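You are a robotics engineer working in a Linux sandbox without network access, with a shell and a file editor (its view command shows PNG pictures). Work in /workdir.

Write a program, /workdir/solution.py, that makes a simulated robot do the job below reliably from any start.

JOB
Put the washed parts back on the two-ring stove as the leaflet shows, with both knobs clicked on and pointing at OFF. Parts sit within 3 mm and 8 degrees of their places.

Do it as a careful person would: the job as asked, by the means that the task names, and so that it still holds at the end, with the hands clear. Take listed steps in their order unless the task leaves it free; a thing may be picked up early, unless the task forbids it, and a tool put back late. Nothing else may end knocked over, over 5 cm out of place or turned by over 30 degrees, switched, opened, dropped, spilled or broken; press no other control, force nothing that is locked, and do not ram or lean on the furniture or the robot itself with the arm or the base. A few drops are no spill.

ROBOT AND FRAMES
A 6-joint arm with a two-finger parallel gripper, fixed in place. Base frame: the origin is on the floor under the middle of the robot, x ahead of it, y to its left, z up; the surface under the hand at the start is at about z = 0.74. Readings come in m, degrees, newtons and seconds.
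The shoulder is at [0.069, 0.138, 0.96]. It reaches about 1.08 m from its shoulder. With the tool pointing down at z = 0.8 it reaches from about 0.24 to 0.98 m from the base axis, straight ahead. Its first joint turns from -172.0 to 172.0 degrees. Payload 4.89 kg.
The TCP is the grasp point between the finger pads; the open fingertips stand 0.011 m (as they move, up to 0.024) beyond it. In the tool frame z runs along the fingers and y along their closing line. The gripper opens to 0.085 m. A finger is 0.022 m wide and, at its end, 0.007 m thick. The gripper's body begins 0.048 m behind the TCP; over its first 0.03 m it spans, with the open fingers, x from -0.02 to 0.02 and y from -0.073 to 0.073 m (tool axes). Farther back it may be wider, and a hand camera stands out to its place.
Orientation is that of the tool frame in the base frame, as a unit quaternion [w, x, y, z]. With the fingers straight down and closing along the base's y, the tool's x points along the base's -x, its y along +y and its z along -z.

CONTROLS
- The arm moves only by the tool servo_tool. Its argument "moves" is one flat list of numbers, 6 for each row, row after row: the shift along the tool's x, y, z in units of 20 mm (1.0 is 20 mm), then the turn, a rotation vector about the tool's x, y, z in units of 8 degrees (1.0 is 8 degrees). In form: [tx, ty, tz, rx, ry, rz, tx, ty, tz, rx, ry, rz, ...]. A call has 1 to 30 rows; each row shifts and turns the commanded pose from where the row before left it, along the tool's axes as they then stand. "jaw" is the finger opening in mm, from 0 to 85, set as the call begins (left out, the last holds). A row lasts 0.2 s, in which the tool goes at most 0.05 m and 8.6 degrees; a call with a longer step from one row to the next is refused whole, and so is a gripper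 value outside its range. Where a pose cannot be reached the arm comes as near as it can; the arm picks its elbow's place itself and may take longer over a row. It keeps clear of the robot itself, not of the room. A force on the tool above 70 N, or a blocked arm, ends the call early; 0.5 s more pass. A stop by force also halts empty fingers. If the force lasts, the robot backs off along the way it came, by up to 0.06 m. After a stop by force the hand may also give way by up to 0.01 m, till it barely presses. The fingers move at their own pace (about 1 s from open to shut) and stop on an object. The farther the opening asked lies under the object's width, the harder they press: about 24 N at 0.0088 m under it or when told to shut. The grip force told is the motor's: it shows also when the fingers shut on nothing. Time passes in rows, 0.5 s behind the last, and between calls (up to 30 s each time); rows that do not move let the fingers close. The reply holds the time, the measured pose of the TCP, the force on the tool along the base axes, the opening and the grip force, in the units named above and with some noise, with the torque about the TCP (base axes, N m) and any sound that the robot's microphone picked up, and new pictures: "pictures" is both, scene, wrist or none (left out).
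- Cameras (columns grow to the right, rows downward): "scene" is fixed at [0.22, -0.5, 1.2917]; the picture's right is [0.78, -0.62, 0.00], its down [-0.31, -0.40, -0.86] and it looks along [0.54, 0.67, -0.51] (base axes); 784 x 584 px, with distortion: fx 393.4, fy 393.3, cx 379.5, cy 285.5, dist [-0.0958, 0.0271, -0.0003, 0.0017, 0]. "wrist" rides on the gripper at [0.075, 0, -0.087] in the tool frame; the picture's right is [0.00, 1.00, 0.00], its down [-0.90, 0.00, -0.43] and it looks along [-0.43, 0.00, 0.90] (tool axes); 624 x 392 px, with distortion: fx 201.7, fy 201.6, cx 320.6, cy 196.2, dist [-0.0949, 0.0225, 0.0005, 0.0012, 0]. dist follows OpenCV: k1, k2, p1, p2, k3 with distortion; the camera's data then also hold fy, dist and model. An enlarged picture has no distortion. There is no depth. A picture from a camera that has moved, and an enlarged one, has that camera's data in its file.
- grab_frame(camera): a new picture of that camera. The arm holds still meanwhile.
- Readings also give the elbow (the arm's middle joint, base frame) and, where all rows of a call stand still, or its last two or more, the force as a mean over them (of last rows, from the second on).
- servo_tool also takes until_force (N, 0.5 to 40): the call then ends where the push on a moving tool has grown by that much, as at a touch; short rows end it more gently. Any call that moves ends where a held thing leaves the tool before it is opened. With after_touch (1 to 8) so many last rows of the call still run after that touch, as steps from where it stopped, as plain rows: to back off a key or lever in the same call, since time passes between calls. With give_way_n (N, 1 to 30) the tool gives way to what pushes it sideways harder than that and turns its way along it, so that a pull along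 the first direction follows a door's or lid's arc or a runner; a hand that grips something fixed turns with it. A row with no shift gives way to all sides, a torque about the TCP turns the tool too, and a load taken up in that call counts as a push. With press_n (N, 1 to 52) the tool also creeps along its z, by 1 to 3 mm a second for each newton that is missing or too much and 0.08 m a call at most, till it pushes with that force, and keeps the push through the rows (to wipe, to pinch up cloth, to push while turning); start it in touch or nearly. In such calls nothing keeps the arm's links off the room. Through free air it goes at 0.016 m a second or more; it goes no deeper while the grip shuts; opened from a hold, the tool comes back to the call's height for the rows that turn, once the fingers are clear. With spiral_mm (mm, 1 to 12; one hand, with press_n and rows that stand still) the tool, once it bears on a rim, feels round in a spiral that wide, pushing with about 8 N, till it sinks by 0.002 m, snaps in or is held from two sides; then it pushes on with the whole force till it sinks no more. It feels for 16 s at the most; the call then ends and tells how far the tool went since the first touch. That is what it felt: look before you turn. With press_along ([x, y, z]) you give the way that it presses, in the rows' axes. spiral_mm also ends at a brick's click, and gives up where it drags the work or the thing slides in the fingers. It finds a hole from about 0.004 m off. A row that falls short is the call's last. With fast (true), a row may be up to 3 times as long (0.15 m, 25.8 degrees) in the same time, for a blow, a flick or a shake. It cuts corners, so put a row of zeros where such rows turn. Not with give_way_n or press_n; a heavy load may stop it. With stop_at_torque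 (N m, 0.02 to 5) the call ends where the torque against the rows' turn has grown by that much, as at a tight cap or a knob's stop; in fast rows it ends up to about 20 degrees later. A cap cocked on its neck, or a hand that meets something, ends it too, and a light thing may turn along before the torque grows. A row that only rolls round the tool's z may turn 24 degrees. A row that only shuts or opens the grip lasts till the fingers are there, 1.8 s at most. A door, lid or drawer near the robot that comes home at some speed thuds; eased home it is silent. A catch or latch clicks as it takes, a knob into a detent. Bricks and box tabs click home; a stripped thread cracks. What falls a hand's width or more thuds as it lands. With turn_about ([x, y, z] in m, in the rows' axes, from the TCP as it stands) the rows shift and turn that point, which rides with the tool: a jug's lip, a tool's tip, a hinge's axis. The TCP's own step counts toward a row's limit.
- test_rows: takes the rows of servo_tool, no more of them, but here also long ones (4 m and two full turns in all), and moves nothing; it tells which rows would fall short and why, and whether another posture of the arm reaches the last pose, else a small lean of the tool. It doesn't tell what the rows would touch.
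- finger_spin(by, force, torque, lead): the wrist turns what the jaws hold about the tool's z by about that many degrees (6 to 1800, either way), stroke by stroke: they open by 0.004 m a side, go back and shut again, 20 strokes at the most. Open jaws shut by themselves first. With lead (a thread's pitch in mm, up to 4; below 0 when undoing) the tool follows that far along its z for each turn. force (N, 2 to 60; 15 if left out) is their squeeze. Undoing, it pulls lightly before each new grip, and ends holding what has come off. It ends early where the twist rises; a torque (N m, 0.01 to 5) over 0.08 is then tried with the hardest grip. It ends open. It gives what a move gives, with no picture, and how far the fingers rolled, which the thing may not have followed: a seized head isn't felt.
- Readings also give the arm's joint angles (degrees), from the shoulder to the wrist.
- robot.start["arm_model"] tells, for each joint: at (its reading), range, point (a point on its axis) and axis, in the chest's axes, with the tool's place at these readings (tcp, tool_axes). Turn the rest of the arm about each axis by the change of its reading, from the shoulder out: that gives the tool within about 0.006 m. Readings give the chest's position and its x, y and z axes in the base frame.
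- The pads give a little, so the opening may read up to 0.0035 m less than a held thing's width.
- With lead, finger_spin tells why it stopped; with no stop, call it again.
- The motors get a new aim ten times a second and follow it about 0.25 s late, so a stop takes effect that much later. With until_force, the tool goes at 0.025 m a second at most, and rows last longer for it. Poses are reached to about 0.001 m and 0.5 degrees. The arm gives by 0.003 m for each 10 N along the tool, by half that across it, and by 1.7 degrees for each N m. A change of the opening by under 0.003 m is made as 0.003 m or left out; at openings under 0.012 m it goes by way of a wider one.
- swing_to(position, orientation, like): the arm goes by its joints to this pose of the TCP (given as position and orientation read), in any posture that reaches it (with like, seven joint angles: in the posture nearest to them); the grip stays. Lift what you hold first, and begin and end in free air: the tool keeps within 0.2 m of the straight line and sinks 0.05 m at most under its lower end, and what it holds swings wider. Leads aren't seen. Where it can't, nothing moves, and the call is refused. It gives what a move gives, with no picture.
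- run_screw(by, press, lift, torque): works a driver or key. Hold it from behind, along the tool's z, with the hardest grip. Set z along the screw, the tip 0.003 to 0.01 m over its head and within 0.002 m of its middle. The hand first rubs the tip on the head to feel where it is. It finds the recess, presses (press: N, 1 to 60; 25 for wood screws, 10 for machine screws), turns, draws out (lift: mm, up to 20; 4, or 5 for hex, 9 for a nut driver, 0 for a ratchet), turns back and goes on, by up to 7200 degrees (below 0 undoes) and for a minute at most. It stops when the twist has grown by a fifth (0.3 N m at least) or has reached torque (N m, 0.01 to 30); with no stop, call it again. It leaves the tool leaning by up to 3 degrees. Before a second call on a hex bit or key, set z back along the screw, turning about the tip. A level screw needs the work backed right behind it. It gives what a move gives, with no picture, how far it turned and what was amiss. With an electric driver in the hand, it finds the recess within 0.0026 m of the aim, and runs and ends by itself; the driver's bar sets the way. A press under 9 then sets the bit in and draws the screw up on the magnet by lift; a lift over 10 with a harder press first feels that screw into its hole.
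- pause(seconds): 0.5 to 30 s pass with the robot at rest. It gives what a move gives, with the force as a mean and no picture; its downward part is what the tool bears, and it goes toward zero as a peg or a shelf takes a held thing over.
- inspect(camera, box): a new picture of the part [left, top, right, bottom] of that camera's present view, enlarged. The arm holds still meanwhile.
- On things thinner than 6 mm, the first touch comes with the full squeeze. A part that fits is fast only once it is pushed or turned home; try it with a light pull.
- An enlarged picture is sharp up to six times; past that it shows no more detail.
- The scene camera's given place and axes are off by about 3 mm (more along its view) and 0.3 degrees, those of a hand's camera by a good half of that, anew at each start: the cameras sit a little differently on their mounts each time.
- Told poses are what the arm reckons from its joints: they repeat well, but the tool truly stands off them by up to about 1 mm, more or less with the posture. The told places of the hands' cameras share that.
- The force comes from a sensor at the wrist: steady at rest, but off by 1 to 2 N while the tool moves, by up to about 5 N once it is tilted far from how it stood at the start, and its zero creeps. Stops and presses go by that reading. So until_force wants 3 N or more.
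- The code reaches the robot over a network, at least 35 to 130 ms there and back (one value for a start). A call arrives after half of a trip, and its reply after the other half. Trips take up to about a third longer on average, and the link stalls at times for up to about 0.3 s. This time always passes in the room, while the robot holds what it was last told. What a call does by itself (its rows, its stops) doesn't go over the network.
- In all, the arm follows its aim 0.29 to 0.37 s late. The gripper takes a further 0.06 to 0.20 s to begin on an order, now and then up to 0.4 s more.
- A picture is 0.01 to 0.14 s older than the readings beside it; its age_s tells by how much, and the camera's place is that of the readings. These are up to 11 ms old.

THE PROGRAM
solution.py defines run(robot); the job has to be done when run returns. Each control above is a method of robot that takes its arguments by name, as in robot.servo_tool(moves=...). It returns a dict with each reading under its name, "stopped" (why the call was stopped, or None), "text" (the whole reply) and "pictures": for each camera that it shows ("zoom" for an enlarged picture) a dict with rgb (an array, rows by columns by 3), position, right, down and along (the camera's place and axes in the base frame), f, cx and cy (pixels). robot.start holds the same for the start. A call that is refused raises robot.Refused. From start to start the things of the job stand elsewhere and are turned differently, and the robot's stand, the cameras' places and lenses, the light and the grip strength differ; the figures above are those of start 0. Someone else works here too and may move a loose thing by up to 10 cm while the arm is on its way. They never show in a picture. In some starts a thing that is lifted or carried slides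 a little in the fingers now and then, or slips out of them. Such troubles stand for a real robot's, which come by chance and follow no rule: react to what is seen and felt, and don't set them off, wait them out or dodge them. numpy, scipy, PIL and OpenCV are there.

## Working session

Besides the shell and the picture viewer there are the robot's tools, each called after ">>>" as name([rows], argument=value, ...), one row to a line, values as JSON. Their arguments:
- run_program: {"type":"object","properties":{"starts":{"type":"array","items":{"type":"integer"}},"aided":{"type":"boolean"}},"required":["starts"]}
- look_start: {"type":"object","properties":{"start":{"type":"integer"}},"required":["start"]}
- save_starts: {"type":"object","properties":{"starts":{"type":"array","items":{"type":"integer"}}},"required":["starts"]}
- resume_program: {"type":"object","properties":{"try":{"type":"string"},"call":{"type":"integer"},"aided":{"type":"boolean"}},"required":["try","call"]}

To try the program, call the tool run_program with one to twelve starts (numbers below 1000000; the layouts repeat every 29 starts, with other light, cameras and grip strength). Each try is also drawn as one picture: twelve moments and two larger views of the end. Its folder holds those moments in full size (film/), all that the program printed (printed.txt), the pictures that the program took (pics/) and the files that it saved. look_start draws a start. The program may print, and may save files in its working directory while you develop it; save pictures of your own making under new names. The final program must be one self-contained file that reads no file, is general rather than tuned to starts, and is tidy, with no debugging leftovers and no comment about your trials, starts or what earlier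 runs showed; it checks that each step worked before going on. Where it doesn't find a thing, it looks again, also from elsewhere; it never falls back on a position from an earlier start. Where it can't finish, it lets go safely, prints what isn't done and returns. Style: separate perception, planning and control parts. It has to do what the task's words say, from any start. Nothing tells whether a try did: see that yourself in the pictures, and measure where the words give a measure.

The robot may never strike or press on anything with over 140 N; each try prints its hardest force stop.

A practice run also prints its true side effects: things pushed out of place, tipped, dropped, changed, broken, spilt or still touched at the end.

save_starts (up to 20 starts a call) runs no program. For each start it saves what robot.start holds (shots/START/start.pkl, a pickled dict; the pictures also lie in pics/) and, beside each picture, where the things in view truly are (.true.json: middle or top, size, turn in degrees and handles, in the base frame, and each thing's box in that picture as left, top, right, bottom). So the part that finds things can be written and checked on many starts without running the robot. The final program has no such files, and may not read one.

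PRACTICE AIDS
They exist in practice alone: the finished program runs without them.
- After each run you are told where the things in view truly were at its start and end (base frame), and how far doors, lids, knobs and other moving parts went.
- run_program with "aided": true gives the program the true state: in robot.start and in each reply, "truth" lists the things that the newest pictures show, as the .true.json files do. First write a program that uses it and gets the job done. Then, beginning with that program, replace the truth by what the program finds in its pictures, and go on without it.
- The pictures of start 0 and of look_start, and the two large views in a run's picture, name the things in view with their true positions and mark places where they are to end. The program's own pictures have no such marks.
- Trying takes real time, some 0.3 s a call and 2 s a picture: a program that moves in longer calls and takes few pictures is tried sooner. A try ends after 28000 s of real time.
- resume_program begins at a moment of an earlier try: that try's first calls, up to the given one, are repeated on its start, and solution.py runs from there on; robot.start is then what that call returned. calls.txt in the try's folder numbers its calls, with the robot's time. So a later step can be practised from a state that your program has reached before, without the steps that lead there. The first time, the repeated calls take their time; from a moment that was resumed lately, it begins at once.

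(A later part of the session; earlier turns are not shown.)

>>> run_program(starts=[57,63,69,75,76,85], aided=true)

```text
start 57: the program ran to its end; ended at 545 s after 349 calls; force stops 0; side effects: none; picture: runs/013_start57/film.png
truly, at the start (base frame, m): two-ring stove middle [0.825, 0.28, 0.786], turned -90.0 degrees; drip pan middle [0.68, 0.56, 0.758], turned -90.0 degrees; large burner middle [0.826, 0.733, 0.756], turned -35.0 degrees; large flame ring middle [0.655, 0.68, 0.758], turned -90.0 degrees; large burner cover middle [0.626, 0.449, 0.758], turned 76.0 degrees; pan support middle [0.855, 0.575, 0.781], turned -101.0 degrees; drip pan middle [0.643, -0.055, 0.758], turned 109.0 degrees; small burner middle [0.802, -0.156, 0.768], turned -70.0 degrees; small flame ring middle [0.685, -0.202, 0.746], turned -123.0 degrees; small burner cover middle [0.664, 0.12, 0.758], turned 137.0 degrees; pan support middle [0.855, -0.015, 0.781], turned -79.0 degrees; coffee pot trivet middle [0.655, 0.28, 0.759], turned -90.0 degrees; gas knob middle [0.655, 0.365, 0.763], turned -115.0 degrees; gas knob middle [0.624, 0.197, 0.763], turned -65.0 degrees
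truly, at the end (base frame, m): two-ring stove middle [0.825, 0.28, 0.786], turned -90.0 degrees; drip pan middle [0.853, 0.368, 0.813], turned -105.0 degrees; large burner middle [0.854, 0.368, 0.824], turned -58.0 degrees; large flame ring middle [0.854, 0.368, 0.84], turned -112.0 degrees; large burner cover middle [0.854, 0.368, 0.847], turned 61.0 degrees; pan support middle [0.854, 0.368, 0.836], turned -90.0 degrees; drip pan middle [0.853, 0.192, 0.813], turned 125.0 degrees; small burner middle [0.853, 0.192, 0.824], turned -39.0 degrees; small flame ring middle [0.852, 0.192, 0.84], turned -92.0 degrees; small burner cover middle [0.853, 0.192, 0.847], turned 152.0 degrees; pan support middle [0.853, 0.193, 0.836], turned -90.0 degrees; coffee pot trivet middle [0.853, 0.193, 0.867], turned -78.0 degrees; gas knob middle [0.745, 0.368, 0.821], turned -89.0 degrees; gas knob middle [0.745, 0.192, 0.821], turned -90.0 degrees
0.1] t0  TRUE-EST [0.3, 0.2, 1.5] t0 y-90.0
  stove_in [-0.9, -0.3, 0.5] s0.66 L1.92
  lower goal [876.5, 169.1, 879.8]
    . 497s {'until_force': 4} stopped in row 9: touch [] [876.3, 169.5, 879.7] [0.0, 0.0, -2.0] w 0.006
    . 499s {'jaw': 24.0}  [] [876.3, 169.5, 879.7] [-0.2, 0.2, -0.3] w 0.024
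  stove_in [-0.8, -0.2, 0.1] s0.74 L2.10
  seen pic54 right pan support ('pan support [853.0, 192.9, 835.0] t0 n1 s0.82 f1.00 m958 TRUE-EST [0.0, 0.1, 1.0] t0 y-90.0', [0.7, 0.2])
right pan support: seated
  pick trivet l0 d8.0 a0 g9 w60 st0 yaw-25 0.9s
    . 504s {'jaw': 78.0}  [] [876.1, 169.1, 949.4] [-0.5, 0.4, -0.4] w 0.078
  review pic55 trivet [655.2, 279.9, 757.8] t0 n3 s0.83 f0.89 m213 TRUE-EST [-0.2, 0.1, 1.2] t0 y-90.0 moved 0.1/0.0
  pick trivet l0 d8.0 a0 g9 w60 st0 yaw-23 0.5s
    . 516s {'jaw': 0.0}  [] [655.1, 279.7, 771.3] [-0.2, 0.4, -0.4] w 0.0592
  held pic56 s0.84 f0.91 m187 d [0.3, 0.2, -0.1] [0.1, -0.2, 0.0] t0  TRUE-EST [-0.3, -0.4, 0.6] t0 y-78.0
  stove_in [-0.3, 0.3, 0.9] s0.63 L2.75
  lower goal [853.2, 192.6, 880.0]
    . 527s {'until_force': 4} stopped in row 9: touch [] [853.3, 192.9, 879.4] [0.0, 0.2, 0.2] w 0.0588
    . 528s {'jaw': 78.0}  [] [853.2, 192.9, 879.4] [0.0, 0.1, 0.0] w 0.078
  stove_in [-0.0, 0.5, 0.5] s0.70 L2.69
  seen pic57 right trivet ('trivet [853.0, 193.3, 866.2] t0 n1 s0.66 f0.98 m149 TRUE-EST [-0.0, -0.3, 0.8] t0 y-78.0', [0.3, 0.1])
right trivet: seated
  stove_in [0.5, -0.2, -0.1] s0.71 L5.01
  seen pic58 left knob ('knob [744.9, 368.0, 819.4] t0 n1 s0.68 f1.00 m99 TRUE-EST [0.1, 0.0, 1.6] t0 y-89.0', [0.8, 2.5])
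  stove_in [0.4, -0.2, -0.1] s0.72 L5.04
  seen pic58 left large cover ('large cover [853.9, 368.3, 846.1] t1 n1 s0.63 f1.00 m85 TRUE-EST [0.1, -0.3, 0.9] t0 y61.0', [0.3, 0.8])
  stove_in [0.5, -0.6, -0.5] s0.70 L3.87
  seen pic58 left pan support ('pan support [854.1, 368.6, 834.8] t0 n1 s0.73 f0.99 m727 TRUE-EST [-0.1, -0.6, 1.2] t0 y-90.0', [0.9, 0.1])
  stove_in [0.1, 0.9, -0.1] s0.72 L4.91
  seen pic59 right knob ('knob [745.2, 192.4, 819.4] t1 n1 s0.84 f0.98 m147 TRUE-EST [-0.2, -0.4, 1.6] t0 y-90.0', [0.9, 1.3])
  stove_in [0.1, 0.6, 0.1] s0.73 L3.92
  seen pic59 right pan support ('pan support [853.3, 193.7, 835.0] t0 n1 s0.70 f0.98 m632 TRUE-EST [-0.3, -0.7, 1.0] t0 y-90.0', [0.6, 0.4])
  stove_in [0.1, 0.8, 0.0] s0.72 L4.87
  seen pic59 right trivet ('trivet [853.0, 193.6, 865.7] t0 n1 s0.82 f1.00 m217 TRUE-EST [-0.0, -0.6, 1.3] t0 y-78.0', [0.6, 0.0])
All parts are back on the stove.

start 63: the program ran to its end; ended at 581 s after 365 calls; force stops 0; side effects: none; picture: runs/013_start63/film.png
truly, at the start (base frame, m): two-ring stove middle [0.775, 0.23, 0.786], turned -90.0 degrees; drip pan middle [0.585, 0.521, 0.758], turned 170.0 degrees; large burner middle [0.713, 0.694, 0.759], turned -5.0 degrees; large flame ring middle [0.605, 0.63, 0.758], turned -90.0 degrees; large burner cover middle [0.605, 0.395, 0.758], turned -90.0 degrees; pan support middle [0.805, 0.525, 0.781], turned -101.0 degrees; drip pan middle [0.63, -0.05, 0.758], turned -90.0 degrees; small burner middle [0.757, -0.001, 0.768], turned -41.0 degrees; small flame ring middle [0.6, -0.224, 0.754], turned -152.0 degrees; small burner cover middle [0.576, 0.061, 0.758], turned -8.0 degrees; pan support middle [0.836, -0.148, 0.781], turned -5.0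 degrees; coffee pot trivet middle [0.605, 0.23, 0.759], turned -90.0 degrees; gas knob middle [0.605, 0.315, 0.763], turned -115.0 degrees; gas knob middle [0.604, 0.136, 0.763], turned -105.0 degrees
truly, at the end (base frame, m): two-ring stove middle [0.775, 0.23, 0.786], turned -90.0 degrees; drip pan middle [0.802, 0.318, 0.813], turned 154.0 degrees; large burner middle [0.803, 0.317, 0.824], turned -26.0 degrees; large flame ring middle [0.804, 0.317, 0.84], turned -120.0 degrees; large burner cover middle [0.804, 0.316, 0.847], turned -107.0 degrees; pan support middle [0.803, 0.318, 0.836], turned -90.0 degrees; drip pan middle [0.803, 0.142, 0.813], turned -73.0 degrees; small burner middle [0.803, 0.142, 0.824], turned -25.0 degrees; small flame ring middle [0.802, 0.143, 0.84], turned -101.0 degrees; small burner cover middle [0.802, 0.143, 0.847], turned -8.0 degrees; pan support middle [0.802, 0.143, 0.836], turned 0.0 degrees; coffee pot trivet middle [0.802, 0.143, 0.867], turned -105.0 degrees; gas knob middle [0.695, 0.318, 0.821], turned -90.0 degrees; gas knob middle [0.695, 0.142, 0.821], turned -90.0 degrees
truly, parts that move: churn crank turns from 0 (shut) to 360 (open) degrees: 0 at the start, 0 to 0 on the way, 0 at the end; churn paddle turns from 0 (shut) to 360 (open) degrees: 0 at the start, 0 to 0 on the way, 0 at the end
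1] t0  TRUE-EST [0.3, 0.3, 3.0] t0 y0.0
  stove_in [-0.7, -0.4, 0.6] s0.68 L2.75
  lower goal [826.0, 165.6, 877.6]
    . 532s {'until_force': 4} stopped in row 9: touch [] [825.4, 165.6, 877.4] [0.0, -0.7, -0.4] w 0.0061
    . 533s {'jaw': 24.0}  [] [825.4, 165.6, 877.5] [0.0, -0.5, 1.1] w 0.0239
  stove_in [-0.8, -0.4, 0.3] s0.72 L2.86
  seen pic62 right pan support ('pan support [802.1, 142.0, 832.8] t0 n1 s0.68 f1.00 m646 TRUE-EST [-0.1, 1.0, 3.2] t0 y0.0', [0.9, 0.4])
right pan support: seated
  pick trivet l0 d8.0 a0 g9 w60 st0 yaw27 0.8s
    . 539s {'jaw': 78.0}  [] [826.1, 165.6, 947.2] [0.1, -0.6, 0.4] w 0.0783
  review pic63 trivet [604.7, 230.2, 756.1] t0 n3 s0.75 f0.91 m180 TRUE-EST [0.3, -0.2, 2.9] t0 y-90.0 moved 0.8/0.0
  pick trivet l0 d8.0 a0 g9 w60 st0 yaw26 0.5s
    . 550s {'jaw': 0.0}  [] [605.3, 230.1, 771.3] [-0.6, -0.6, 3.5] w 0.0596
  held pic64 s0.77 f1.00 m179 d [-0.1, -0.7, -0.1] [0.0, 0.2, 0.0] t0  TRUE-EST [0.4, 0.6, 2.3] t0 y-105.0
  stove_in [-0.7, -0.1, 0.6] s0.55 L2.87
  lower goal [802.6, 142.7, 879.6]
    . 563s {'until_force': 4} stopped in row 9: touch [] [802.6, 142.8, 879.2] [0.3, -0.7, 1.1] w 0.0596
    . 564s {'jaw': 78.0}  [] [802.6, 142.8, 879.2] [0.1, -0.3, 0.5] w 0.0788
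  stove_in [-0.8, 0.1, 0.6] s0.65 L2.82
  seen pic65 right trivet ('trivet [802.2, 142.5, 864.4] t0 n1 s0.58 f1.00 m110 TRUE-EST [-0.2, 0.5, 2.6] t0 y-105.0', [0.5, 0.3])
right trivet: seated
  stove_in [-0.3, -0.5, -1.2] s0.63 L5.06
  seen pic66 left knob ('knob [694.5, 317.8, 816.6] t1 n1 s0.59 f1.00 m70 TRUE-EST [0.5, 0.2, 4.4] t0 y-90.0', [0.5, 1.6])
  stove_in [-0.4, -0.5, -1.1] s0.64 L5.13
  seen pic66 left large cover ('large cover [803.7, 315.9, 843.3] t1 n1 s0.59 f1.00 m70 TRUE-EST [0.3, 0.1, 3.7] t0 y-107.0', [1.8, 1.0])
  stove_in [-0.2, -0.7, -1.2] s0.63 L3.88
  seen pic66 left pan support ('pan support [802.4, 318.0, 832.4] t1 n1 s0.68 f1.00 m666 TRUE-EST [0.6, 0.0, 3.6] t0 y-90.0', [1.1, 0.7])
  stove_in [-0.4, 0.4, -0.4] s0.65 L4.98
  seen pic67 right knob ('knob [694.6, 141.9, 817.3] t1 n1 s0.67 f1.00 m94 TRUE-EST [0.4, 0.1, 3.7] t0 y-90.0', [0.7, 2.4])
  stove_in [-0.4, 0.3, -0.2] s0.66 L3.97
  seen pic67 right pan support ('pan support [802.2, 142.3, 832.6] t1 n1 s0.64 f0.99 m509 TRUE-EST [-0.2, 0.7, 3.4] t0 y0.0', [0.8, 0.6])
  stove_in [-0.5, 0.3, -0.3] s0.65 L4.94
  seen pic67 right trivet ('trivet [802.2, 142.7, 863.6] t0 n1 s0.77 f1.00 m192 TRUE-EST [-0.2, 0.3, 3.4] t0 y-105.0', [0.6, 0.1])
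All parts are back on the stove.

start 69: the program ran to its end; ended at 347 s after 210 calls; force stops 0; side effects: none; picture: runs/013_start69/film.png
truly, at the start (base frame, m): two-ring stove middle [0.775, 0.28, 0.786], turned -90.0 degrees; drip pan middle [0.63, 0.56, 0.758], turned -90.0 degrees; large burner middle [0.793, 0.746, 0.759], turned 158.0 degrees; large flame ring middle [0.608, 0.723, 0.758], turned 78.0 degrees; large burner cover middle [0.605, 0.445, 0.758], turned -90.0 degrees; pan support middle [0.805, 0.575, 0.781], turned -101.0 degrees; drip pan middle [0.612, -0.006, 0.758], turned -15.0 degrees; small burner middle [0.7, -0.155, 0.768], turned 6.0 degrees; small flame ring middle [0.608, -0.17, 0.755], turned 159.0 degrees; small burner cover middle [0.605, 0.115, 0.758], turned -90.0 degrees; pan support middle [0.85, -0.039, 0.781], turned -16.0 degrees; coffee pot trivet middle [0.605, 0.28, 0.759], turned -90.0 degrees; gas knob middle [0.616, 0.365, 0.763], turned -175.0 degrees; gas knob middle [0.605, 0.195, 0.763], turned -65.0 degrees; stove parts board middle [0.73, 0.28, 0.75], turned -90.0 degrees
truly, at the end (base frame, m): two-ring stove middle [0.775, 0.28, 0.786], turned -90.0 degrees; drip pan middle [0.803, 0.367, 0.813], turned -105.0 degrees; large burner middle [0.651, -0.004, 0.768], turned 83.0 degrees; large flame ring middle [0.608, 0.723, 0.758], turned 78.0 degrees; large burner cover middle [0.605, 0.445, 0.758], turned -90.0 degrees; pan support middle [0.805, 0.575, 0.781], turned -101.0 degrees; drip pan middle [0.802, 0.192, 0.813], turned 1.0 degrees; small burner middle [0.7, -0.155, 0.768], turned 6.0 degrees; small flame ring middle [0.608, -0.17, 0.755], turned 158.0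 degrees; small burner cover middle [0.605, 0.115, 0.758], turned -90.0 degrees; pan support middle [0.85, -0.039, 0.781], turned -16.0 degrees; coffee pot trivet middle [0.605, 0.28, 0.759], turned -90.0 degrees; gas knob middle [0.695, 0.368, 0.821], turned -90.0 degrees; gas knob middle [0.695, 0.192, 0.821], turned -90.0 degrees; stove parts board middle [0.73, 0.28, 0.75], turned -90.0 degrees
truly, parts that move: churn crank turns from 0 (shut) to 360 (open) degrees: 0 at the start, 0 to 0 on the way, 0 at the end; churn paddle turns from 0 (shut) to 360 (open) degrees: 0 at the start, 0 to 0 on the way, 0 at the end
1132.6, 128.9, 765.2] t48 n3 s0.82 f1.00 m211 TRUE-EST [-432.6, -283.9, 2.8] t0 y6.0 moved 1.7/3.4
  review pic31 LOST large burner s0.50 f1.00 m87
  discover pic31 th=False 1.5s missing [] 
      + large burner [1112.4, 188.3, 756.8] t33 n1 s0.56 f1.00 m150 TRUE-EST [-461.4, -192.3, 11.2] t0 y83.0
left large burner: the hand had no way to the part
  review pic32 small burner [1131.5, 126.9, 769.2] t56 n3 s0.73 f1.00 m171 TRUE-EST [-431.5, -281.9, -1.2] t0 y6.0 moved 4.7/9.8
  review pic32 large burner [1117.9, 185.0, 756.9] t36 n1 s0.52 f1.00 m116 TRUE-EST [-466.9, -189.0, 11.1] t0 y83.0 moved 6.4/10.5
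  pick large burner None 0.4s
  review pic33 small burner [1134.8, 128.4, 763.1] t49 n3 s0.83 f1.00 m207 TRUE-EST [-434.8, -283.4, 4.9] t0 y6.0 moved 7.1/7.5
  review pic33 large burner [1112.5, 187.4, 756.9] t31 n1 s0.58 f1.00 m166 TRUE-EST [-461.5, -191.4, 11.1] t0 y83.0 moved 5.9/19.1
left large burner: the hand had no way to the part
  review pic34 small burner [1133.8, 125.9, 766.4] t53 n3 s0.75 f1.00 m170 TRUE-EST [-433.8, -280.9, 1.6] t0 y6.0 moved 4.2/12.0
  review pic34 LOST large burner s0.48 f1.00 m83
  discover pic34 th=False 1.1s missing [] 
      + large burner [1119.9, 184.0, 756.8] t41 n1 s0.53 f1.00 m120 TRUE-EST [-468.9, -188.0, 11.2] t0 y83.0
  pick large burner None 0.4s
  review pic35 small burner [1134.8, 128.5, 763.0] t50 n3 s0.81 f1.00 m199 TRUE-EST [-434.8, -283.5, 5.0] t0 y6.0 moved 4.3/13.0
  review pic35 large burner [1125.1, 182.9, 749.3] t41 n2 s0.49 f1.00 m80 TRUE-EST [-474.1, -186.9, 18.7] t0 y83.0 moved 9.2/9.9
left large burner: the hand had no way to the part
  review pic36 small burner [1133.3, 124.9, 767.9] t56 n3 s0.75 f1.00 m170 TRUE-EST [-433.3, -279.9, 0.1] t0 y6.0 moved 6.2/17.5
  review pic36 large burner [1128.0, 185.0, 749.1] t48 n1 s0.49 f1.00 m83 TRUE-EST [-477.0, -189.0, 18.9] t0 y83.0 moved 3.6/8.6
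  pick large burner None 0.4s
  review pic37 small burner [1130.8, 128.9, 768.1] t53 n3 s0.78 f1.00 m211 TRUE-EST [-430.8, -283.9, -0.1] t0 y6.0 moved 4.7/21.1
  review pic37 LOST large burner s0.43 f1.00 m45
  discover pic37 th=False 1.5s missing [] 
      + large burner [1111.4, 188.3, 756.3] t18 n1 s0.52 f1.00 m118 TRUE-EST [-460.4, -192.3, 11.7] t0 y83.0
left large burner: the hand had no way to the part
Stopping: too many tries.
Not done: left large burner, right small burner, left large flame ring, right small flame ring, left large cover, right small cover, left pan support, right pan support, right trivet.

start 75: the program ran to its end; ended at 483 s after 295 calls; force stops 0; side effects: none; picture: runs/013_start75/film.png
truly, at the start (base frame, m): two-ring stove middle [0.775, 0.23, 0.786], turned -90.0 degrees; drip pan middle [0.63, 0.51, 0.758], turned -90.0 degrees; large burner middle [0.622, 0.703, 0.756], turned -92.0 degrees; large flame ring middle [0.605, 0.63, 0.758], turned -90.0 degrees; large burner cover middle [0.605, 0.395, 0.758], turned -90.0 degrees; pan support middle [0.805, 0.525, 0.781], turned -101.0 degrees; drip pan middle [0.614, -0.072, 0.758], turned 110.0 degrees; small burner middle [0.749, -0.272, 0.756], turned -21.0 degrees; small flame ring middle [0.642, -0.217, 0.756], turned 7.0 degrees; small burner cover middle [0.605, 0.065, 0.758], turned -90.0 degrees; pan support middle [0.881, -0.068, 0.781], turned 57.0 degrees; coffee pot trivet middle [0.568, 0.235, 0.759], turned -60.0 degrees; gas knob middle [0.605, 0.315, 0.763], turned -115.0 degrees; gas knob middle [0.618, 0.157, 0.763], turned 81.0 degrees; stove parts board middle [0.73, 0.23, 0.75], turned -90.0 degrees
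truly, at the end (base frame, m): two-ring stove middle [0.775, 0.23, 0.786], turned -90.0 degrees; drip pan middle [0.803, 0.318, 0.813], turned -105.0 degrees; large burner middle [0.802, 0.318, 0.824], turned -122.0 degrees; large flame ring middle [0.605, 0.63, 0.758], turned -90.0 degrees; large burner cover middle [0.605, 0.395, 0.758], turned -90.0 degrees; pan support middle [0.821, -0.044, 0.781], turned -135.0 degrees; drip pan middle [0.803, 0.142, 0.813], turned 125.0 degrees; small burner middle [0.65, -0.057, 0.77], turned -109.0 degrees; small flame ring middle [0.642, -0.217, 0.756], turned 7.0 degrees; small burner cover middle [0.605, 0.065, 0.758], turned -90.0 degrees; pan support middle [0.655, -0.054, 0.781], turned 45.0 degrees; coffee pot trivet middle [0.568, 0.235, 0.759], turned -60.0 degrees; gas knob middle [0.695, 0.318, 0.821], turned -90.0 degrees; gas knob middle [0.695, 0.142, 0.821], turned -90.0 degrees; stove parts board middle [0.73, 0.23, 0.75], turned -90.0 degrees
truly, parts that move: churn crank turns from 0 (shut) to 360 (open) degrees: 0 at the start, 0 to 0 on the way, 0 at the end; churn paddle turns from 0 (shut) to 360 (open) degrees: 0 at the start, 0 to 0 on the way, 0 at the end
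RUE-EST [-0.2, 0.9, 1.2] t0 y-135.0
    . 423s {'until_force': 3.5} stopped in row 13: touch [] [853.3, -43.9, 821.3] [0.1, -0.9, -2.2] w 0.0061
    . 424s {'jaw': 24.0}  [] [853.3, -43.9, 821.3] [0.2, -0.6, 0.3] w 0.0239
  discover pic46 th=False 0.3s missing [] 
      + pan support [820.3, -45.1, 780.5] t0 n1 s0.87 f0.99 m1228 TRUE-EST [0.7, 1.1, 0.5] t0 y-135.0
right small burner: the hand had no way to the part
  review pic47 pan support [820.2, -45.0, 780.4] t0 n2 s0.87 f0.99 m973 TRUE-EST [0.8, 1.0, 0.6] t0 y-135.0 moved 0.2/0.0
  pick small burner None 0.4s
  pick pan support l0 d9.0 a0 g9 w6 st0 yaw0 0.4s
  review pic48 pan support [820.3, -45.0, 780.4] t0 n3 s0.82 f0.99 m1082 TRUE-EST [0.7, 1.0, 0.6] t0 y-135.0 moved 0.1/0.0
  pick pan support l0 d9.0 a0 g9 w6 st0 yaw0 0.4s
    . 440s {'jaw': 0.0}  [] [853.4, -45.0, 821.6] [0.7, -0.9, 0.0] w 0.0061
  held pic49 s0.82 f0.98 m979 d [-0.2, -0.8, -0.8] [-0.0, 0.3, -0.1] t0  TRUE-EST [-0.0, 0.9, 0.3] t0 y-135.0
    . 449s {'until_force': 3.5} stopped in row 13: touch [] [852.8, -44.8, 821.8] [0.7, -0.7, -2.1] w 0.0061
    . 450s {'jaw': 24.0}  [] [852.8, -44.8, 821.9] [0.7, -0.9, 0.0] w 0.0239
  discover pic50 th=False 0.3s missing [] 
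      + pan support [819.9, -45.4, 780.6] t0 n1 s0.86 f1.00 m1207 TRUE-EST [0.1, 0.4, 0.4] t0 y-135.0
right small burner: the hand had no way to the part
  review pic51 pan support [819.8, -45.4, 780.5] t0 n2 s0.88 f1.00 m989 TRUE-EST [0.2, 0.4, 0.5] t0 y-135.0 moved 0.1/0.0
  pick small burner None 0.4s
  pick pan support l0 d9.0 a0 g9 w6 st0 yaw-0 0.4s
  review pic52 pan support [819.8, -45.4, 780.5] t0 n3 s0.82 f0.99 m1072 TRUE-EST [0.2, 0.4, 0.5] t0 y-135.0 moved 0.1/0.0
  pick pan support l0 d9.0 a0 g9 w6 st0 yaw-0 0.4s
    . 466s {'jaw': 0.0}  [] [853.3, -45.1, 822.0] [-0.1, -0.3, -0.1] w 0.0061
  held pic53 s0.83 f0.98 m985 d [0.2, -0.8, -0.5] [-0.0, 0.6, -0.0] t0  TRUE-EST [0.7, 0.5, 1.2] t0 y-135.0
    . 475s {'until_force': 3.5} stopped in row 13: touch [] [854.1, -43.7, 822.2] [0.4, -0.9, -2.0] w 0.0061
    . 476s {'jaw': 24.0}  [] [854.2, -43.6, 822.2] [0.6, -0.5, 0.2] w 0.0239
  discover pic54 th=False 0.4s missing [] 
      + pan support [820.7, -44.8, 780.6] t0 n1 s0.88 f0.99 m1232 TRUE-EST [0.3, 0.8, 0.4] t0 y-135.0
right small burner: the hand had no way to the part
Stopping: too many tries.
Not done: right small burner, left large flame ring, right small flame ring, left large cover, right small cover, left pan support, right pan support, right trivet.

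start 76: the program ran to its end; ended at 642 s after 388 calls; force stops 0; side effects: none; picture: runs/013_start76/film.png
truly, at the start (base frame, m): two-ring stove middle [0.825, 0.28, 0.786], turned -90.0 degrees; drip pan middle [0.68, 0.56, 0.758], turned -90.0 degrees; large burner middle [0.753, 0.734, 0.756], turned -177.0 degrees; large flame ring middle [0.612, 0.703, 0.756], turned 9.0 degrees; large burner cover middle [0.655, 0.445, 0.758], turned -90.0 degrees; pan support middle [0.855, 0.575, 0.781], turned -101.0 degrees; drip pan middle [0.68, 0.0, 0.758], turned -90.0 degrees; small burner middle [0.652, -0.2, 0.756], turned 64.0 degrees; small flame ring middle [0.703, -0.113, 0.758], turned 70.0 degrees; small burner cover middle [0.655, 0.115, 0.758], turned -90.0 degrees; pan support middle [0.87, -0.141, 0.781], turned -153.0 degrees; coffee pot trivet middle [0.622, 0.266, 0.759], turned 81.0 degrees; gas knob middle [0.652, 0.339, 0.763], turned -85.0 degrees; gas knob middle [0.655, 0.195, 0.763], turned -65.0 degrees; stove parts board middle [0.78, 0.28, 0.75], turned -90.0 degrees
truly, at the end (base frame, m): two-ring stove middle [0.825, 0.28, 0.786], turned -90.0 degrees; drip pan middle [0.853, 0.368, 0.813], turned -105.0 degrees; large burner middle [0.853, 0.368, 0.824], turned 158.0 degrees; large flame ring middle [0.852, 0.368, 0.84], turned -19.0 degrees; large burner cover middle [0.852, 0.368, 0.847], turned -105.0 degrees; pan support middle [0.852, 0.368, 0.836], turned -90.0 degrees; drip pan middle [0.853, 0.192, 0.813], turned -75.0 degrees; small burner middle [0.853, 0.192, 0.824], turned 95.0 degrees; small flame ring middle [0.853, 0.191, 0.84], turned 98.0 degrees; small burner cover middle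 [0.853, 0.191, 0.847], turned -76.0 degrees; pan support middle [0.853, 0.192, 0.836], turned -90.0 degrees; coffee pot trivet middle [0.853, 0.192, 0.867], turned 60.0 degrees; gas knob middle [0.745, 0.368, 0.821], turned -90.0 degrees; gas knob middle [0.745, 0.192, 0.821], turned -90.0 degrees; stove parts board middle [0.78, 0.28, 0.75], turned -90.0 degrees
truly, parts that move: churn crank turns from 0 (shut) to 360 (open) degrees: 0 at the start, 0 to 0 on the way, 0 at the end; churn paddle turns from 0 (shut) to 360 (open) degrees: 0 at the start, 0 to 0 on the way, 0 at the end
 -0.2, -0.0] t0  TRUE-EST [-0.2, 0.5, 0.2] t0 y-90.0
  stove_in [0.4, 0.2, 0.5] s0.72 L2.65
  lower goal [876.0, 215.6, 880.6]
    . 595s {'until_force': 4} stopped in row 9: touch [] [875.7, 215.3, 880.5] [-0.4, -0.3, -1.0] w 0.0059
    . 596s {'jaw': 24.0}  [] [875.8, 215.3, 880.4] [-0.4, -0.4, 0.1] w 0.0242
  stove_in [0.2, 0.5, 0.5] s0.74 L2.83
  seen pic61 right pan support ('pan support [852.7, 192.3, 836.4] t0 n1 s0.78 f1.00 m969 TRUE-EST [0.3, -0.3, -0.4] t0 y-90.0', [0.5, 0.2])
right pan support: seated
  pick trivet l0 d8.0 a0 g9 w60 st0 yaw24 0.6s
    . 602s {'jaw': 78.0}  [] [875.8, 215.6, 950.3] [-0.2, 0.0, 0.2] w 0.0784
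  review pic62 trivet [817.5, 10.4, 758.9] t0 n3 s0.85 f0.88 m222 TRUE-EST [0.5, 0.6, 0.1] t0 y75.0 moved 0.3/0.0
  pick trivet l0 d8.0 a0 g9 w60 st0 yaw19 0.7s
    . 613s {'jaw': 0.0}  [] [817.8, 9.9, 773.1] [-0.8, 0.2, 2.5] w 0.0597
  held pic63 s0.80 f0.99 m192 d [-0.4, -0.3, -0.1] [-0.0, 0.1, 0.0] t0  TRUE-EST [-0.4, -0.1, -0.1] t0 y60.0
  stove_in [0.5, 0.1, 0.7] s0.60 L2.77
  lower goal [852.5, 192.5, 881.7]
    . 625s {'until_force': 4} stopped in row 9: touch [] [853.1, 192.1, 881.4] [0.4, 0.1, 0.8] w 0.0597
    . 626s {'jaw': 78.0}  [] [853.0, 192.1, 881.4] [0.1, -0.1, 0.4] w 0.0788
  stove_in [0.3, -0.2, 0.5] s0.68 L2.78
  seen pic64 right trivet ('trivet [853.1, 191.5, 867.2] t0 n1 s0.63 f1.00 m135 TRUE-EST [-0.1, 0.5, -0.2] t0 y60.0', [0.6, 0.2])
right trivet: seated
  stove_in [0.1, -0.5, -0.2] s0.66 L5.09
  seen pic65 left knob ('knob [744.3, 367.7, 820.4] t0 n1 s0.66 f1.00 m92 TRUE-EST [0.7, 0.3, 0.6] t0 y-90.0', [0.4, 1.4])
  stove_in [0.1, -0.5, -0.2] s0.66 L5.12
  seen pic65 left large cover ('large cover [851.8, 367.9, 847.1] t2 n1 s0.59 f1.00 m74 TRUE-EST [0.2, 0.1, -0.1] t0 y-105.0', [0.6, 1.5])
  stove_in [0.3, -0.8, -0.3] s0.67 L3.97
  seen pic65 left pan support ('pan support [851.9, 368.1, 835.6] t1 n1 s0.73 f0.99 m767 TRUE-EST [0.1, -0.1, 0.4] t0 y-90.0', [1.3, 0.6])
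  stove_in [0.4, 0.3, 0.1] s0.67 L5.00
  seen pic66 right knob ('knob [744.5, 192.3, 820.6] t1 n1 s0.71 f1.00 m108 TRUE-EST [0.5, -0.3, 0.4] t0 y-90.0', [0.2, 1.5])
  stove_in [0.4, 0.5, 0.0] s0.68 L4.09
  seen pic66 right pan support ('pan support [852.5, 191.9, 835.7] t1 n1 s0.63 f0.99 m502 TRUE-EST [0.5, 0.1, 0.3] t0 y-90.0', [0.8, 0.6])
  stove_in [0.4, 0.4, -0.0] s0.67 L4.96
  seen pic66 right trivet ('trivet [852.9, 191.7, 866.8] t0 n1 s0.79 f1.00 m204 TRUE-EST [0.1, 0.3, 0.2] t0 y60.0', [0.7, 0.1])
All parts are back on the stove.

start 85: the program ran to its end; ended at 477 s after 317 calls; force stops 0; side effects: none; picture: runs/013_start85/film.png
truly, at the start (base frame, m): two-ring stove middle [0.825, 0.28, 0.786], turned -90.0 degrees; drip pan middle [0.68, 0.56, 0.758], turned -90.0 degrees; large burner middle [0.792, 0.733, 0.756], turned 60.0 degrees; large flame ring middle [0.608, 0.705, 0.755], turned -10.0 degrees; large burner cover middle [0.655, 0.445, 0.758], turned -90.0 degrees; pan support middle [0.847, 0.583, 0.781], turned -111.0 degrees; drip pan middle [0.68, 0.0, 0.758], turned -90.0 degrees; small burner middle [0.674, -0.112, 0.768], turned 102.0 degrees; small flame ring middle [0.731, -0.188, 0.746], turned 20.0 degrees; small burner cover middle [0.627, 0.103, 0.758], turned -19.0 degrees; pan support middle [0.888, -0.09, 0.781], turned -78.0 degrees; coffee pot trivet middle [0.655, 0.28, 0.759], turned -90.0 degrees; gas knob middle [0.655, 0.365, 0.763], turned -115.0 degrees; gas knob middle [0.655, 0.195, 0.763], turned -65.0 degrees
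truly, at the end (base frame, m): two-ring stove middle [0.825, 0.28, 0.786], turned -90.0 degrees; drip pan middle [0.854, 0.368, 0.813], turned -105.0 degrees; large burner middle [0.853, 0.368, 0.824], turned 35.0 degrees; large flame ring middle [0.853, 0.368, 0.84], turned -33.0 degrees; large burner cover middle [0.853, 0.368, 0.847], turned -91.0 degrees; pan support middle [0.854, 0.368, 0.836], turned -90.0 degrees; drip pan middle [0.854, 0.192, 0.813], turned -75.0 degrees; small burner middle [0.853, 0.192, 0.824], turned 132.0 degrees; small flame ring middle [0.853, 0.192, 0.84], turned 49.0 degrees; small burner cover middle [0.853, 0.192, 0.847], turned -4.0 degrees; pan support middle [0.854, 0.192, 0.836], turned -90.0 degrees; coffee pot trivet middle [0.853, 0.193, 0.867], turned -75.0 degrees; gas knob middle [0.745, 0.368, 0.821], turned -90.0 degrees; gas knob middle [0.745, 0.192, 0.821], turned -91.0 degrees
truly, parts that move: churn crank turns from 0 (shut) to 360 (open) degrees: 0 at the start, 0 to 0 on the way, 0 at the end; churn paddle turns from 0 (shut) to 360 (open) degrees: 0 at the start, 0 to 0 on the way, 0 at the end
TRUE-EST [-0.1, -1.5, 4.1] t0 y-90.0
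  stove_in [-0.8, 0.8, 0.7] s0.66 L1.92
  lower goal [876.3, 169.6, 876.6]
    . 429s {'until_force': 4} stopped in row 9: touch [] [876.4, 169.4, 876.7] [0.2, 0.3, -1.1] w 0.0059
    . 430s {'jaw': 24.0}  [] [875.8, 170.0, 876.9] [-0.2, 0.1, 1.0] w 0.0239
  stove_in [-1.0, 1.1, 0.3] s0.76 L2.08
  seen pic47 right pan support ('pan support [853.5, 193.4, 832.2] t0 n1 s0.80 f1.00 m933 TRUE-EST [0.5, -1.4, 3.8] t0 y-90.0', [0.5, 0.1])
right pan support: seated
  pick trivet l0 d8.0 a0 g9 w60 st0 yaw-29 0.9s
    . 436s {'jaw': 78.0}  [] [876.2, 169.7, 946.9] [0.0, 0.6, 0.2] w 0.0788
  review pic48 trivet [654.9, 280.7, 754.7] t0 n3 s0.83 f0.85 m204 TRUE-EST [0.1, -0.7, 4.3] t0 y-90.0 moved 0.3/0.0
  pick trivet l0 d8.0 a0 g9 w60 st0 yaw-22 0.6s
    . 448s {'jaw': 0.0}  [] [655.0, 280.2, 771.2] [-0.7, 0.3, 5.2] w 0.0592
  held pic49 s0.79 f0.79 m146 d [-0.0, 0.5, -0.2] [-0.1, -0.2, -0.0] t0  TRUE-EST [0.4, -1.2, 3.6] t0 y-75.0
  stove_in [-1.2, 0.4, 0.8] s0.62 L2.82
  lower goal [853.2, 192.5, 879.8]
    . 460s {'until_force': 4} stopped in row 9: touch [] [853.1, 192.7, 879.2] [-0.3, 0.1, 1.2] w 0.0592
    . 461s {'jaw': 78.0}  [] [853.1, 192.7, 879.2] [-0.3, 0.2, 1.0] w 0.0779
  stove_in [-0.9, 0.3, 0.5] s0.72 L2.68
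  seen pic50 right trivet ('trivet [853.0, 193.3, 863.2] t0 n1 s0.67 f0.74 m115 TRUE-EST [0.0, -0.3, 3.8] t0 y-75.0', [0.5, 0.3])
right trivet: seated
  stove_in [-0.2, -0.2, 0.2] s0.71 L4.99
  seen pic51 left knob ('knob [745.2, 368.3, 816.6] t1 n1 s0.67 f0.98 m93 TRUE-EST [-0.2, -0.3, 4.4] t0 y-90.0', [0.6, 1.6])
  stove_in [-0.2, -0.2, 0.2] s0.72 L5.01
  seen pic51 left large cover ('large cover [853.4, 368.1, 843.4] t1 n1 s0.60 f1.00 m76 TRUE-EST [-0.4, -0.1, 3.6] t0 y-91.0', [0.5, 1.2])
  stove_in [-0.2, -0.4, -0.0] s0.71 L3.84
  seen pic51 left pan support ('pan support [854.2, 368.7, 832.0] t0 n1 s0.73 f0.99 m790 TRUE-EST [-0.2, -0.7, 4.0] t0 y-90.0', [0.7, 0.1])
  stove_in [-0.5, 0.3, 0.3] s0.72 L4.89
  seen pic52 right knob ('knob [744.9, 192.5, 816.7] t1 n1 s0.83 f0.95 m137 TRUE-EST [0.1, -0.5, 4.3] t0 y-91.0', [0.7, 1.7])
  stove_in [-0.5, 0.4, 0.2] s0.73 L3.88
  seen pic52 right pan support ('pan support [853.8, 192.5, 832.2] t0 n1 s0.66 f0.99 m568 TRUE-EST [0.2, -0.5, 3.8] t0 y-90.0', [0.5, 0.2])
  stove_in [-0.6, 0.3, 0.4] s0.71 L4.86
  seen pic52 right trivet ('trivet [853.2, 193.2, 863.0] t0 n1 s0.84 f0.98 m224 TRUE-EST [-0.2, -0.2, 4.0] t0 y-75.0', [0.5, 0.1])
All parts are back on the stove.
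```

```bash
cd /workdir; cut -c1-190 runs/013_start69/printed.txt | sed -n 1,125p | grep -v "stove_in\|lower goal\|'jaw'" 
```

```text
  cal ([774.7, 280.3, 804.5], [-0.0, 0.0, 0.1]) ([-1.8, -0.6, 1.7], [-0.2, -0.0, 0.1])
  discover pic9 th=False 11.9s missing [] 
      + pan support [849.3, -38.4, 778.9] t0 n1 s0.86 f1.00 m1092 TRUE-EST [0.7, -0.6, 2.1] t0 y-16.0 
      + pan support [804.9, 575.1, 778.9] t0 n1 s0.83 f0.98 m1096 TRUE-EST [0.1, -0.1, 2.1] t0 y-101.0 
      + drip pan [629.3, 559.9, 755.5] t0 n1 s0.89 f0.99 m668 TRUE-EST [0.7, 0.1, 2.5] t0 y-90.0 
      + drip pan [611.2, -5.3, 755.6] t0 n1 s0.85 f0.99 m623 TRUE-EST [0.8, -0.7, 2.4] t0 y-15.0 
      + trivet [604.4, 280.4, 756.5] t0 n1 s0.86 f0.97 m245 TRUE-EST [0.6, -0.4, 2.5] t0 y-90.0 
      + large flame ring [606.8, 722.8, 756.0] t26 n1 s0.79 f0.98 m252 TRUE-EST [1.2, 0.2, 2.0] t26 y78.0 
      + large cover [604.5, 444.8, 756.1] t0 n2 s0.82 f1.00 m192 TRUE-EST [0.5, 0.2, 1.9] t0 y-90.0 
      + small flame ring [607.4, -169.7, 752.4] t24 n1 s0.78 f0.99 m190 TRUE-EST [0.6, -0.3, 2.6] t23 y159.0 
      + knob [615.2, 365.6, 761.0] t0 n1 s0.82 f0.93 m166 TRUE-EST [0.8, -0.6, 2.0] t0 y-175.0 
      + knob [604.3, 194.9, 761.0] t0 n1 s0.75 f0.94 m141 TRUE-EST [0.7, 0.1, 2.0] t0 y-65.0 
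      + small burner [699.5, -154.8, 765.6] t0 n2 s0.65 f0.95 m140 TRUE-EST [0.5, -0.2, 2.4] t0 y6.0 
      + small cover [604.7, 115.2, 756.1] t0 n2 s0.78 f0.99 m138 TRUE-EST [0.3, -0.2, 1.9] t0 y-90.0 
      + large burner [791.4, 746.0, 756.7] t43 n2 s0.66 f1.00 m146 TRUE-EST [1.6, -0.0, 2.3] t43 y158.0
  pick knob l5 d2.0 a0 g5 w12 st5 yaw96 1.2s
  review pic10 knob [615.5, 365.3, 761.0] t0 n2 s0.83 f0.91 m152 TRUE-EST [0.5, -0.3, 2.0] t0 y-175.0 moved 0.5/0.1
  pick knob l0 d1.0 a0 g5 w12 st0 yaw96 0.5s
  held pic11 s0.76 f1.00 m109 d [0.0, -0.6, -0.1] [-0.2, 0.1, -0.1] t0  TRUE-EST [0.7, -0.2, 3.0] t0 y-90.0
    . 75s {'until_force': 4} stopped in row 7: touch [] [695.1, 368.1, 855.8] [-0.1, 0.2, 0.2] w 0.0118
    . 78s {'press_n': 9}  [] [695.0, 368.1, 855.7] [-2.1, -0.2, 8.1] w 0.0118
    . 82s {'press_n': 9, 'spiral_mm': 3} stopped in row 8: it sank and bears again, or is held from two sides; the commanded pose is now the measured one [] [694.2, 367.7, 846.3] [-0.1, -0.2
    . 85s {'press_n': 22}  ['heard: snap'] [694.3, 367.6, 845.1] [-4.8, -1.7, 20.8] w 0.0118
  seen pic12 left knob ('knob [694.5, 368.7, 817.9] t0 n1 s0.85 f0.96 m167 TRUE-EST [0.5, -0.7, 3.1] t0 y-90.0', [0.2, 0.5])
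left knob: seated
  pick knob l0 d6.0 a0 g9 w12 st0 yaw25 0.5s
  review pic13 trivet [604.4, 280.7, 756.6] t0 n2 s0.93 f0.79 m185 TRUE-EST [0.6, -0.7, 2.4] t0 y-90.0 moved 0.3/0.0
  review pic13 knob [604.7, 195.3, 761.0] t0 n2 s0.74 f0.96 m128 TRUE-EST [0.3, -0.3, 2.0] t0 y-65.0 moved 0.5/0.2
  review pic13 small cover [604.8, 115.1, 756.1] t0 n3 s0.96 f0.99 m223 TRUE-EST [0.2, -0.1, 1.9] t0 y-90.0 moved 0.2/0.0
  pick knob l0 d6.0 a0 g9 w12 st0 yaw25 0.5s
  held pic14 s0.62 f1.00 m67 d [-0.0, 0.3, -0.1] [-0.0, 0.2, 0.1] t0  TRUE-EST [0.1, 0.1, 2.9] t0 y-90.0
    . 117s {'until_force': 4} stopped in row 11: touch [] [694.7, 192.1, 841.7] [0.2, 0.1, 0.5] w 0.0118
    . 120s {'press_n': 22}  ['heard: snap'] [694.9, 191.8, 840.2] [-5.9, -0.7, 22.0] w 0.0118
  seen pic15 right knob ('knob [694.6, 192.1, 818.5] t1 n1 s0.87 f1.00 m181 TRUE-EST [0.4, -0.1, 2.5] t0 y-90.0', [0.3, 0.7])
right knob: seated
  pick drip pan l0 d2.0 a0 g9 w42 st0 yaw28 0.6s
  review pic16 drip pan [629.6, 559.9, 755.5] t0 n2 s0.87 f0.98 m614 TRUE-EST [0.4, 0.1, 2.5] t0 y-90.0 moved 0.3/0.0
  review pic16 large flame ring [606.9, 722.9, 755.9] t26 n2 s0.82 f1.00 m125 TRUE-EST [1.1, 0.1, 2.1] t26 y78.0 moved 0.2/0.3
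  review pic16 large cover [604.8, 444.6, 756.1] t0 n3 s0.75 f1.00 m119 TRUE-EST [0.2, 0.4, 1.9] t0 y-90.0 moved 0.3/0.0
  pick drip pan l0 d2.0 a0 g9 w42 st0 yaw30 0.1s
  held pic17 s0.72 f1.00 m328 d [-0.4, 0.1, -0.6] [0.0, -0.6, 0.0] t1  TRUE-EST [-0.3, 0.1, 2.4] t0 y-105.0
    . 153s {'until_force': 4} stopped in row 12: touch [] [802.2, 367.2, 832.0] [0.0, 0.2, 1.1] w 0.0422
  seen pic18 left drip pan ('drip pan [802.0, 367.4, 811.0] t0 n1 s0.81 f1.00 m555 TRUE-EST [1.0, -0.4, 2.0] t0 y-105.0', [0.7, 0.4])
left drip pan: seated
  pick drip pan l0 d2.0 a0 g9 w42 st0 yaw-18 0.1s
  review pic19 drip pan [611.2, -5.5, 755.6] t0 n2 s0.81 f0.99 m544 TRUE-EST [0.8, -0.5, 2.4] t0 y-15.0 moved 0.2/0.0
  review pic19 small flame ring [607.3, -169.9, 752.8] t24 n2 s0.80 f0.99 m112 TRUE-EST [0.7, -0.1, 2.2] t23 y158.0 moved 0.4/0.1
  review pic19 small cover [604.7, 115.2, 756.1] t0 n3 s0.75 f0.99 m131 TRUE-EST [0.3, -0.2, 1.9] t0 y-90.0 moved 0.2/0.0
  pick drip pan l0 d2.0 a0 g9 w42 st0 yaw-20 0.1s
  held pic20 s0.68 f1.00 m279 d [-0.4, 0.1, -0.6] [-0.1, -0.0, -0.0] t0  TRUE-EST [0.4, -0.4, 1.7] t0 y0.0
    . 181s {'until_force': 4} stopped in row 12: touch [] [801.7, 191.7, 831.8] [0.1, 0.5, -0.4] w 0.0414
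  seen pic21 right drip pan ('drip pan [801.5, 191.8, 811.1] t0 n1 s0.81 f1.00 m553 TRUE-EST [0.5, 0.2, 1.9] t0 y1.0', [1.0, 0.5])
right drip pan: seated
  pick large burner l-65 d1.0 a-7 g9 w56 st32 yaw80 1.7s
  review pic22 large burner [791.5, 746.1, 756.7] t43 n3 s0.66 f0.98 m71 TRUE-EST [1.5, -0.1, 2.3] t43 y158.0 moved 0.1/0.3
  pick large burner l-65 d0.0 a-4 g9 w56 st32 yaw80 1.1s
  held pic23 s0.71 f0.60 m52 d [0.1, 0.0, -0.1] [0.3, -0.2, -0.6] t10  TRUE-EST [-0.8, -0.0, 1.8] t9 y86.0
    . 220s {'until_force': 3.5} stopped in row 13: touch [] [636.8, -4.7, 782.1] [-2.0, 0.8, -2.0] w 0.0555
  review pic24 pan support [849.3, -38.3, 779.0] t0 n2 s0.63 f0.97 m433 TRUE-EST [0.7, -0.7, 2.0] t0 y-16.0 moved 0.2/0.1
  review pic24 LOST small burner s0.71 f0.53 m40
  discover pic24 th=False 1.9s missing [] 
      + small burner [1185.7, 142.7, 782.2] t63 n1 s0.65 f0.99 m102 TRUE-EST [-485.7, -297.7, -14.2] t0 y6.0 
      + large burner [914.0, 94.5, 756.1] t171 n1 s0.86 f0.79 m86 TRUE-EST [-263.0, -98.5, 11.9] t0 y83.0
  pick large burner None 0.4s
  review pic25 LOST large burner s0.05 f0.79 m-148
  discover pic25 th=False 0.5s missing [] 
      + large burner [1140.3, 131.7, 757.7] t48 n1 s0.53 f1.00 m82 TRUE-EST [-489.3, -135.7, 10.3] t0 y83.0
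left large burner: the hand had no way to the part
  review pic26 pan support [849.4, -38.7, 779.1] t0 n3 s0.90 f0.99 m1135 TRUE-EST [0.6, -0.3, 1.9] t0 y-16.0 moved 0.5/0.0
  pick large burner None 0.4s
  review pic27 LOST small burner s0.23 f0.99 m-69
  review pic27 LOST large burner s0.50 f1.00 m98
  discover pic27 th=False 1.7s missing [] 
      + small burner [1136.4, 133.9, 756.3] t48 n1 s0.83 f1.00 m207 TRUE-EST [-436.4, -288.9, 11.7] t0 y6.0 
      + large burner [1107.9, 188.6, 756.1] t16 n1 s0.53 f1.00 m123 TRUE-EST [-456.9, -192.6, 11.9] t0 y83.0
left large burner: the hand had no way to the part
  review pic28 small burner [1134.9, 127.1, 765.0] t57 n2 s0.76 f1.00 m190 TRUE-EST [-434.9, -282.1, 3.0] t0 y6.0 moved 11.1/21.1
  review pic28 LOST large burner s0.44 f1.00 m52
  discover pic28 th=False 0.9s missing [] 
      + large burner [1117.1, 187.0, 756.8] t39 n1 s0.53 f1.00 m125 TRUE-EST [-466.1, -191.0, 11.2] t0 y83.0
  pick large burner None 0.4s
  review pic29 small burner [1130.1, 128.9, 769.9] t55 n3 s0.77 f1.00 m210 TRUE-EST [-430.1, -283.9, -1.9] t0 y6.0 moved 7.1/13.0
  review pic29 large burner [1112.8, 187.2, 756.9] t38 n1 s0.52 f1.00 m114 TRUE-EST [-461.8, -191.2, 11.1] t0 y83.0 moved 4.3/21.9
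left large burner: the hand had no way to the part
  review pic30 small burner [1132.2, 128.8, 766.8] t52 n3 s0.65 f1.00 m140 TRUE-EST [-432.2, -283.8, 1.2] t0 y6.0 moved 3.7/11.2
  review pic30 LOST large burner s0.36 f1.00 m-10
  discover pic30 th=False 1.2s missing [] 
      + large burner [1118.9, 183.2, 756.8] t42 n1 s0.54 f1.00 m117 TRUE-EST [-467.9, -187.2, 11.2] t0 y83.0
  pick large burner None 0.4s
  review pic31 small burner [1132.6, 128.9, 765.2] t48 n3 s0.82 f1.00 m211 TRUE-EST [-432.6, -283.9, 2.8] t0 y6.0 moved 1.7/3.4
  review pic31 LOST large burner s0.50 f1.00 m87
  discover pic31 th=False 1.5s missing [] 
      + large burner [1112.4, 188.3, 756.8] t33 n1 s0.56 f1.00 m150 TRUE-EST [-461.4, -192.3, 11.2] t0 y83.0
left large burner: the hand had no way to the part
  review pic32 small burner [1131.5, 126.9, 769.2] t56 n3 s0.73 f1.00 m171 TRUE-EST [-431.5, -281.9, -1.2] t0 y6.0 moved 4.7/9.8
  review pic32 large burner [1117.9, 185.0, 756.9] t36 n1 s0.52 f1.00 m116 TRUE-EST [-466.9, -189.0, 11.1] t0 y83.0 moved 6.4/10.5
  pick large burner None 0.4s
  review pic33 small burner [1134.8, 128.4, 763.1] t49 n3 s0.83 f1.00 m207 TRUE-EST [-434.8, -283.4, 4.9] t0 y6.0 moved 7.1/7.5
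  review pic33 large burner [1112.5, 187.4, 756.9] t31 n1 s0.58 f1.00 m166 TRUE-EST [-461.5, -191.4, 11.1] t0 y83.0 moved 5.9/19.1
left large burner: the hand had no way to the part
```

```bash
cd /workdir && for s in 57 63 69 75 76 85; do echo == $s; grep "cal \|^[a-z].*: [a-z]" runs/013_start$s/printed.txt | grep -v ": seated"; grep "LOST\|stopped in" runs/013_start$s/printed.txt | grep -v touch | cut -c1-220; done
```

```text
== 57
  cal ([825.2, 280.5, 805.7], [-0.0, -0.0, 0.2]) ([0.4, 0.1, 3.3], [0.1, 0.0, 0.1])
left large cover: the part doesn't sit right
== 63
  cal ([775.2, 230.1, 803.9], [0.0, -0.0, 0.0]) ([0.7, -2.3, 0.6], [0.0, 0.1, 0.1])
right small flame ring: the part is no longer where it was
right small cover: the part is no longer where it was
right small cover: the part is no longer where it was
right small cover: the part is no longer where it was
right small cover: the part is no longer where it was
  review pic31 LOST small flame ring s0.72 f0.27 m53
  review pic39 LOST small cover s0.48 f1.00 m40
  review pic40 LOST small cover s0.84 f0.05 m6
  review pic43 LOST small cover s0.49 f1.00 m45
  review pic47 LOST small cover s0.46 f1.00 m33
  review pic51 LOST small cover s0.50 f1.00 m47
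  review pic52 LOST small cover s0.29 f0.69 m-10
== 69
  cal ([774.7, 280.3, 804.5], [-0.0, 0.0, 0.1]) ([-1.8, -0.6, 1.7], [-0.2, -0.0, 0.1])
left large burner: the hand had no way to the part
left large burner: the hand had no way to the part
left large burner: the hand had no way to the part
left large burner: the hand had no way to the part
left large burner: the hand had no way to the part
left large burner: the hand had no way to the part
left large burner: the hand had no way to the part
    . 82s {'press_n': 9, 'spiral_mm': 3} stopped in row 8: it sank and bears again, or is held from two sides; the commanded pose is now the measured one [] [694.2, 367.7, 846.3] [-0.1, -0.2, 1.6] w 0.0118
  review pic24 LOST small burner s0.71 f0.53 m40
  review pic25 LOST large burner s0.05 f0.79 m-148
  review pic27 LOST small burner s0.23 f0.99 m-69
  review pic27 LOST large burner s0.50 f1.00 m98
  review pic28 LOST large burner s0.44 f1.00 m52
  review pic30 LOST large burner s0.36 f1.00 m-10
  review pic31 LOST large burner s0.50 f1.00 m87
  review pic34 LOST large burner s0.48 f1.00 m83
  review pic37 LOST large burner s0.43 f1.00 m45
== 75
  cal ([774.6, 229.6, 806.1], [0.0, -0.0, 0.1]) ([-0.1, 2.0, -1.3], [0.0, 0.1, 0.1])
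right small burner: the part is no longer where it was
right small burner: the hand had no way to the part
right small burner: the hand had no way to the part
right small burner: the hand had no way to the part
right small burner: the hand had no way to the part
right small burner: the hand had no way to the part
right small burner: the hand had no way to the part
  review pic28 LOST small burner s0.01 f1.00 m-187
  review pic34 LOST small burner s0.28 f1.00 m-51
== 76
  cal ([824.3, 280.0, 806.9], [0.0, -0.0, -0.0]) ([0.1, 1.4, -0.5], [0.0, 0.0, -0.0])
left knob: the hand had no way to the part
left knob: the part is no longer where it was
left knob: the part is no longer where it was
right small flame ring: the part is no longer where it was
right small flame ring: the part is no longer where it was
right pan support: the part didn't come up in the fingers
  review pic15 LOST small flame ring s0.52 f0.52 m7
  review pic18 LOST small flame ring s0.06 f0.00 m-0
  review pic41 LOST small flame ring s0.09 f0.89 m-143
  review pic42 LOST small flame ring s0.03 f0.19 m-25
  review pic43 LOST small flame ring s0.05 f0.00 m-0
    . 566s {'until_force': 20} stopped in row 4: the held thing left the tool; the commanded pose is now the measured one [] [901.5, -152.0, 840.5] [0.1, -0.3, -0.3] w 0.0
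== 85
  cal ([826.1, 280.5, 802.7], [-0.0, -0.0, 0.0]) ([0.8, -1.0, 3.9], [0.0, 0.1, 0.0])
left knob: the fingers met something on the way down
  review pic11 LOST knob s0.02 f0.00 m-0
```

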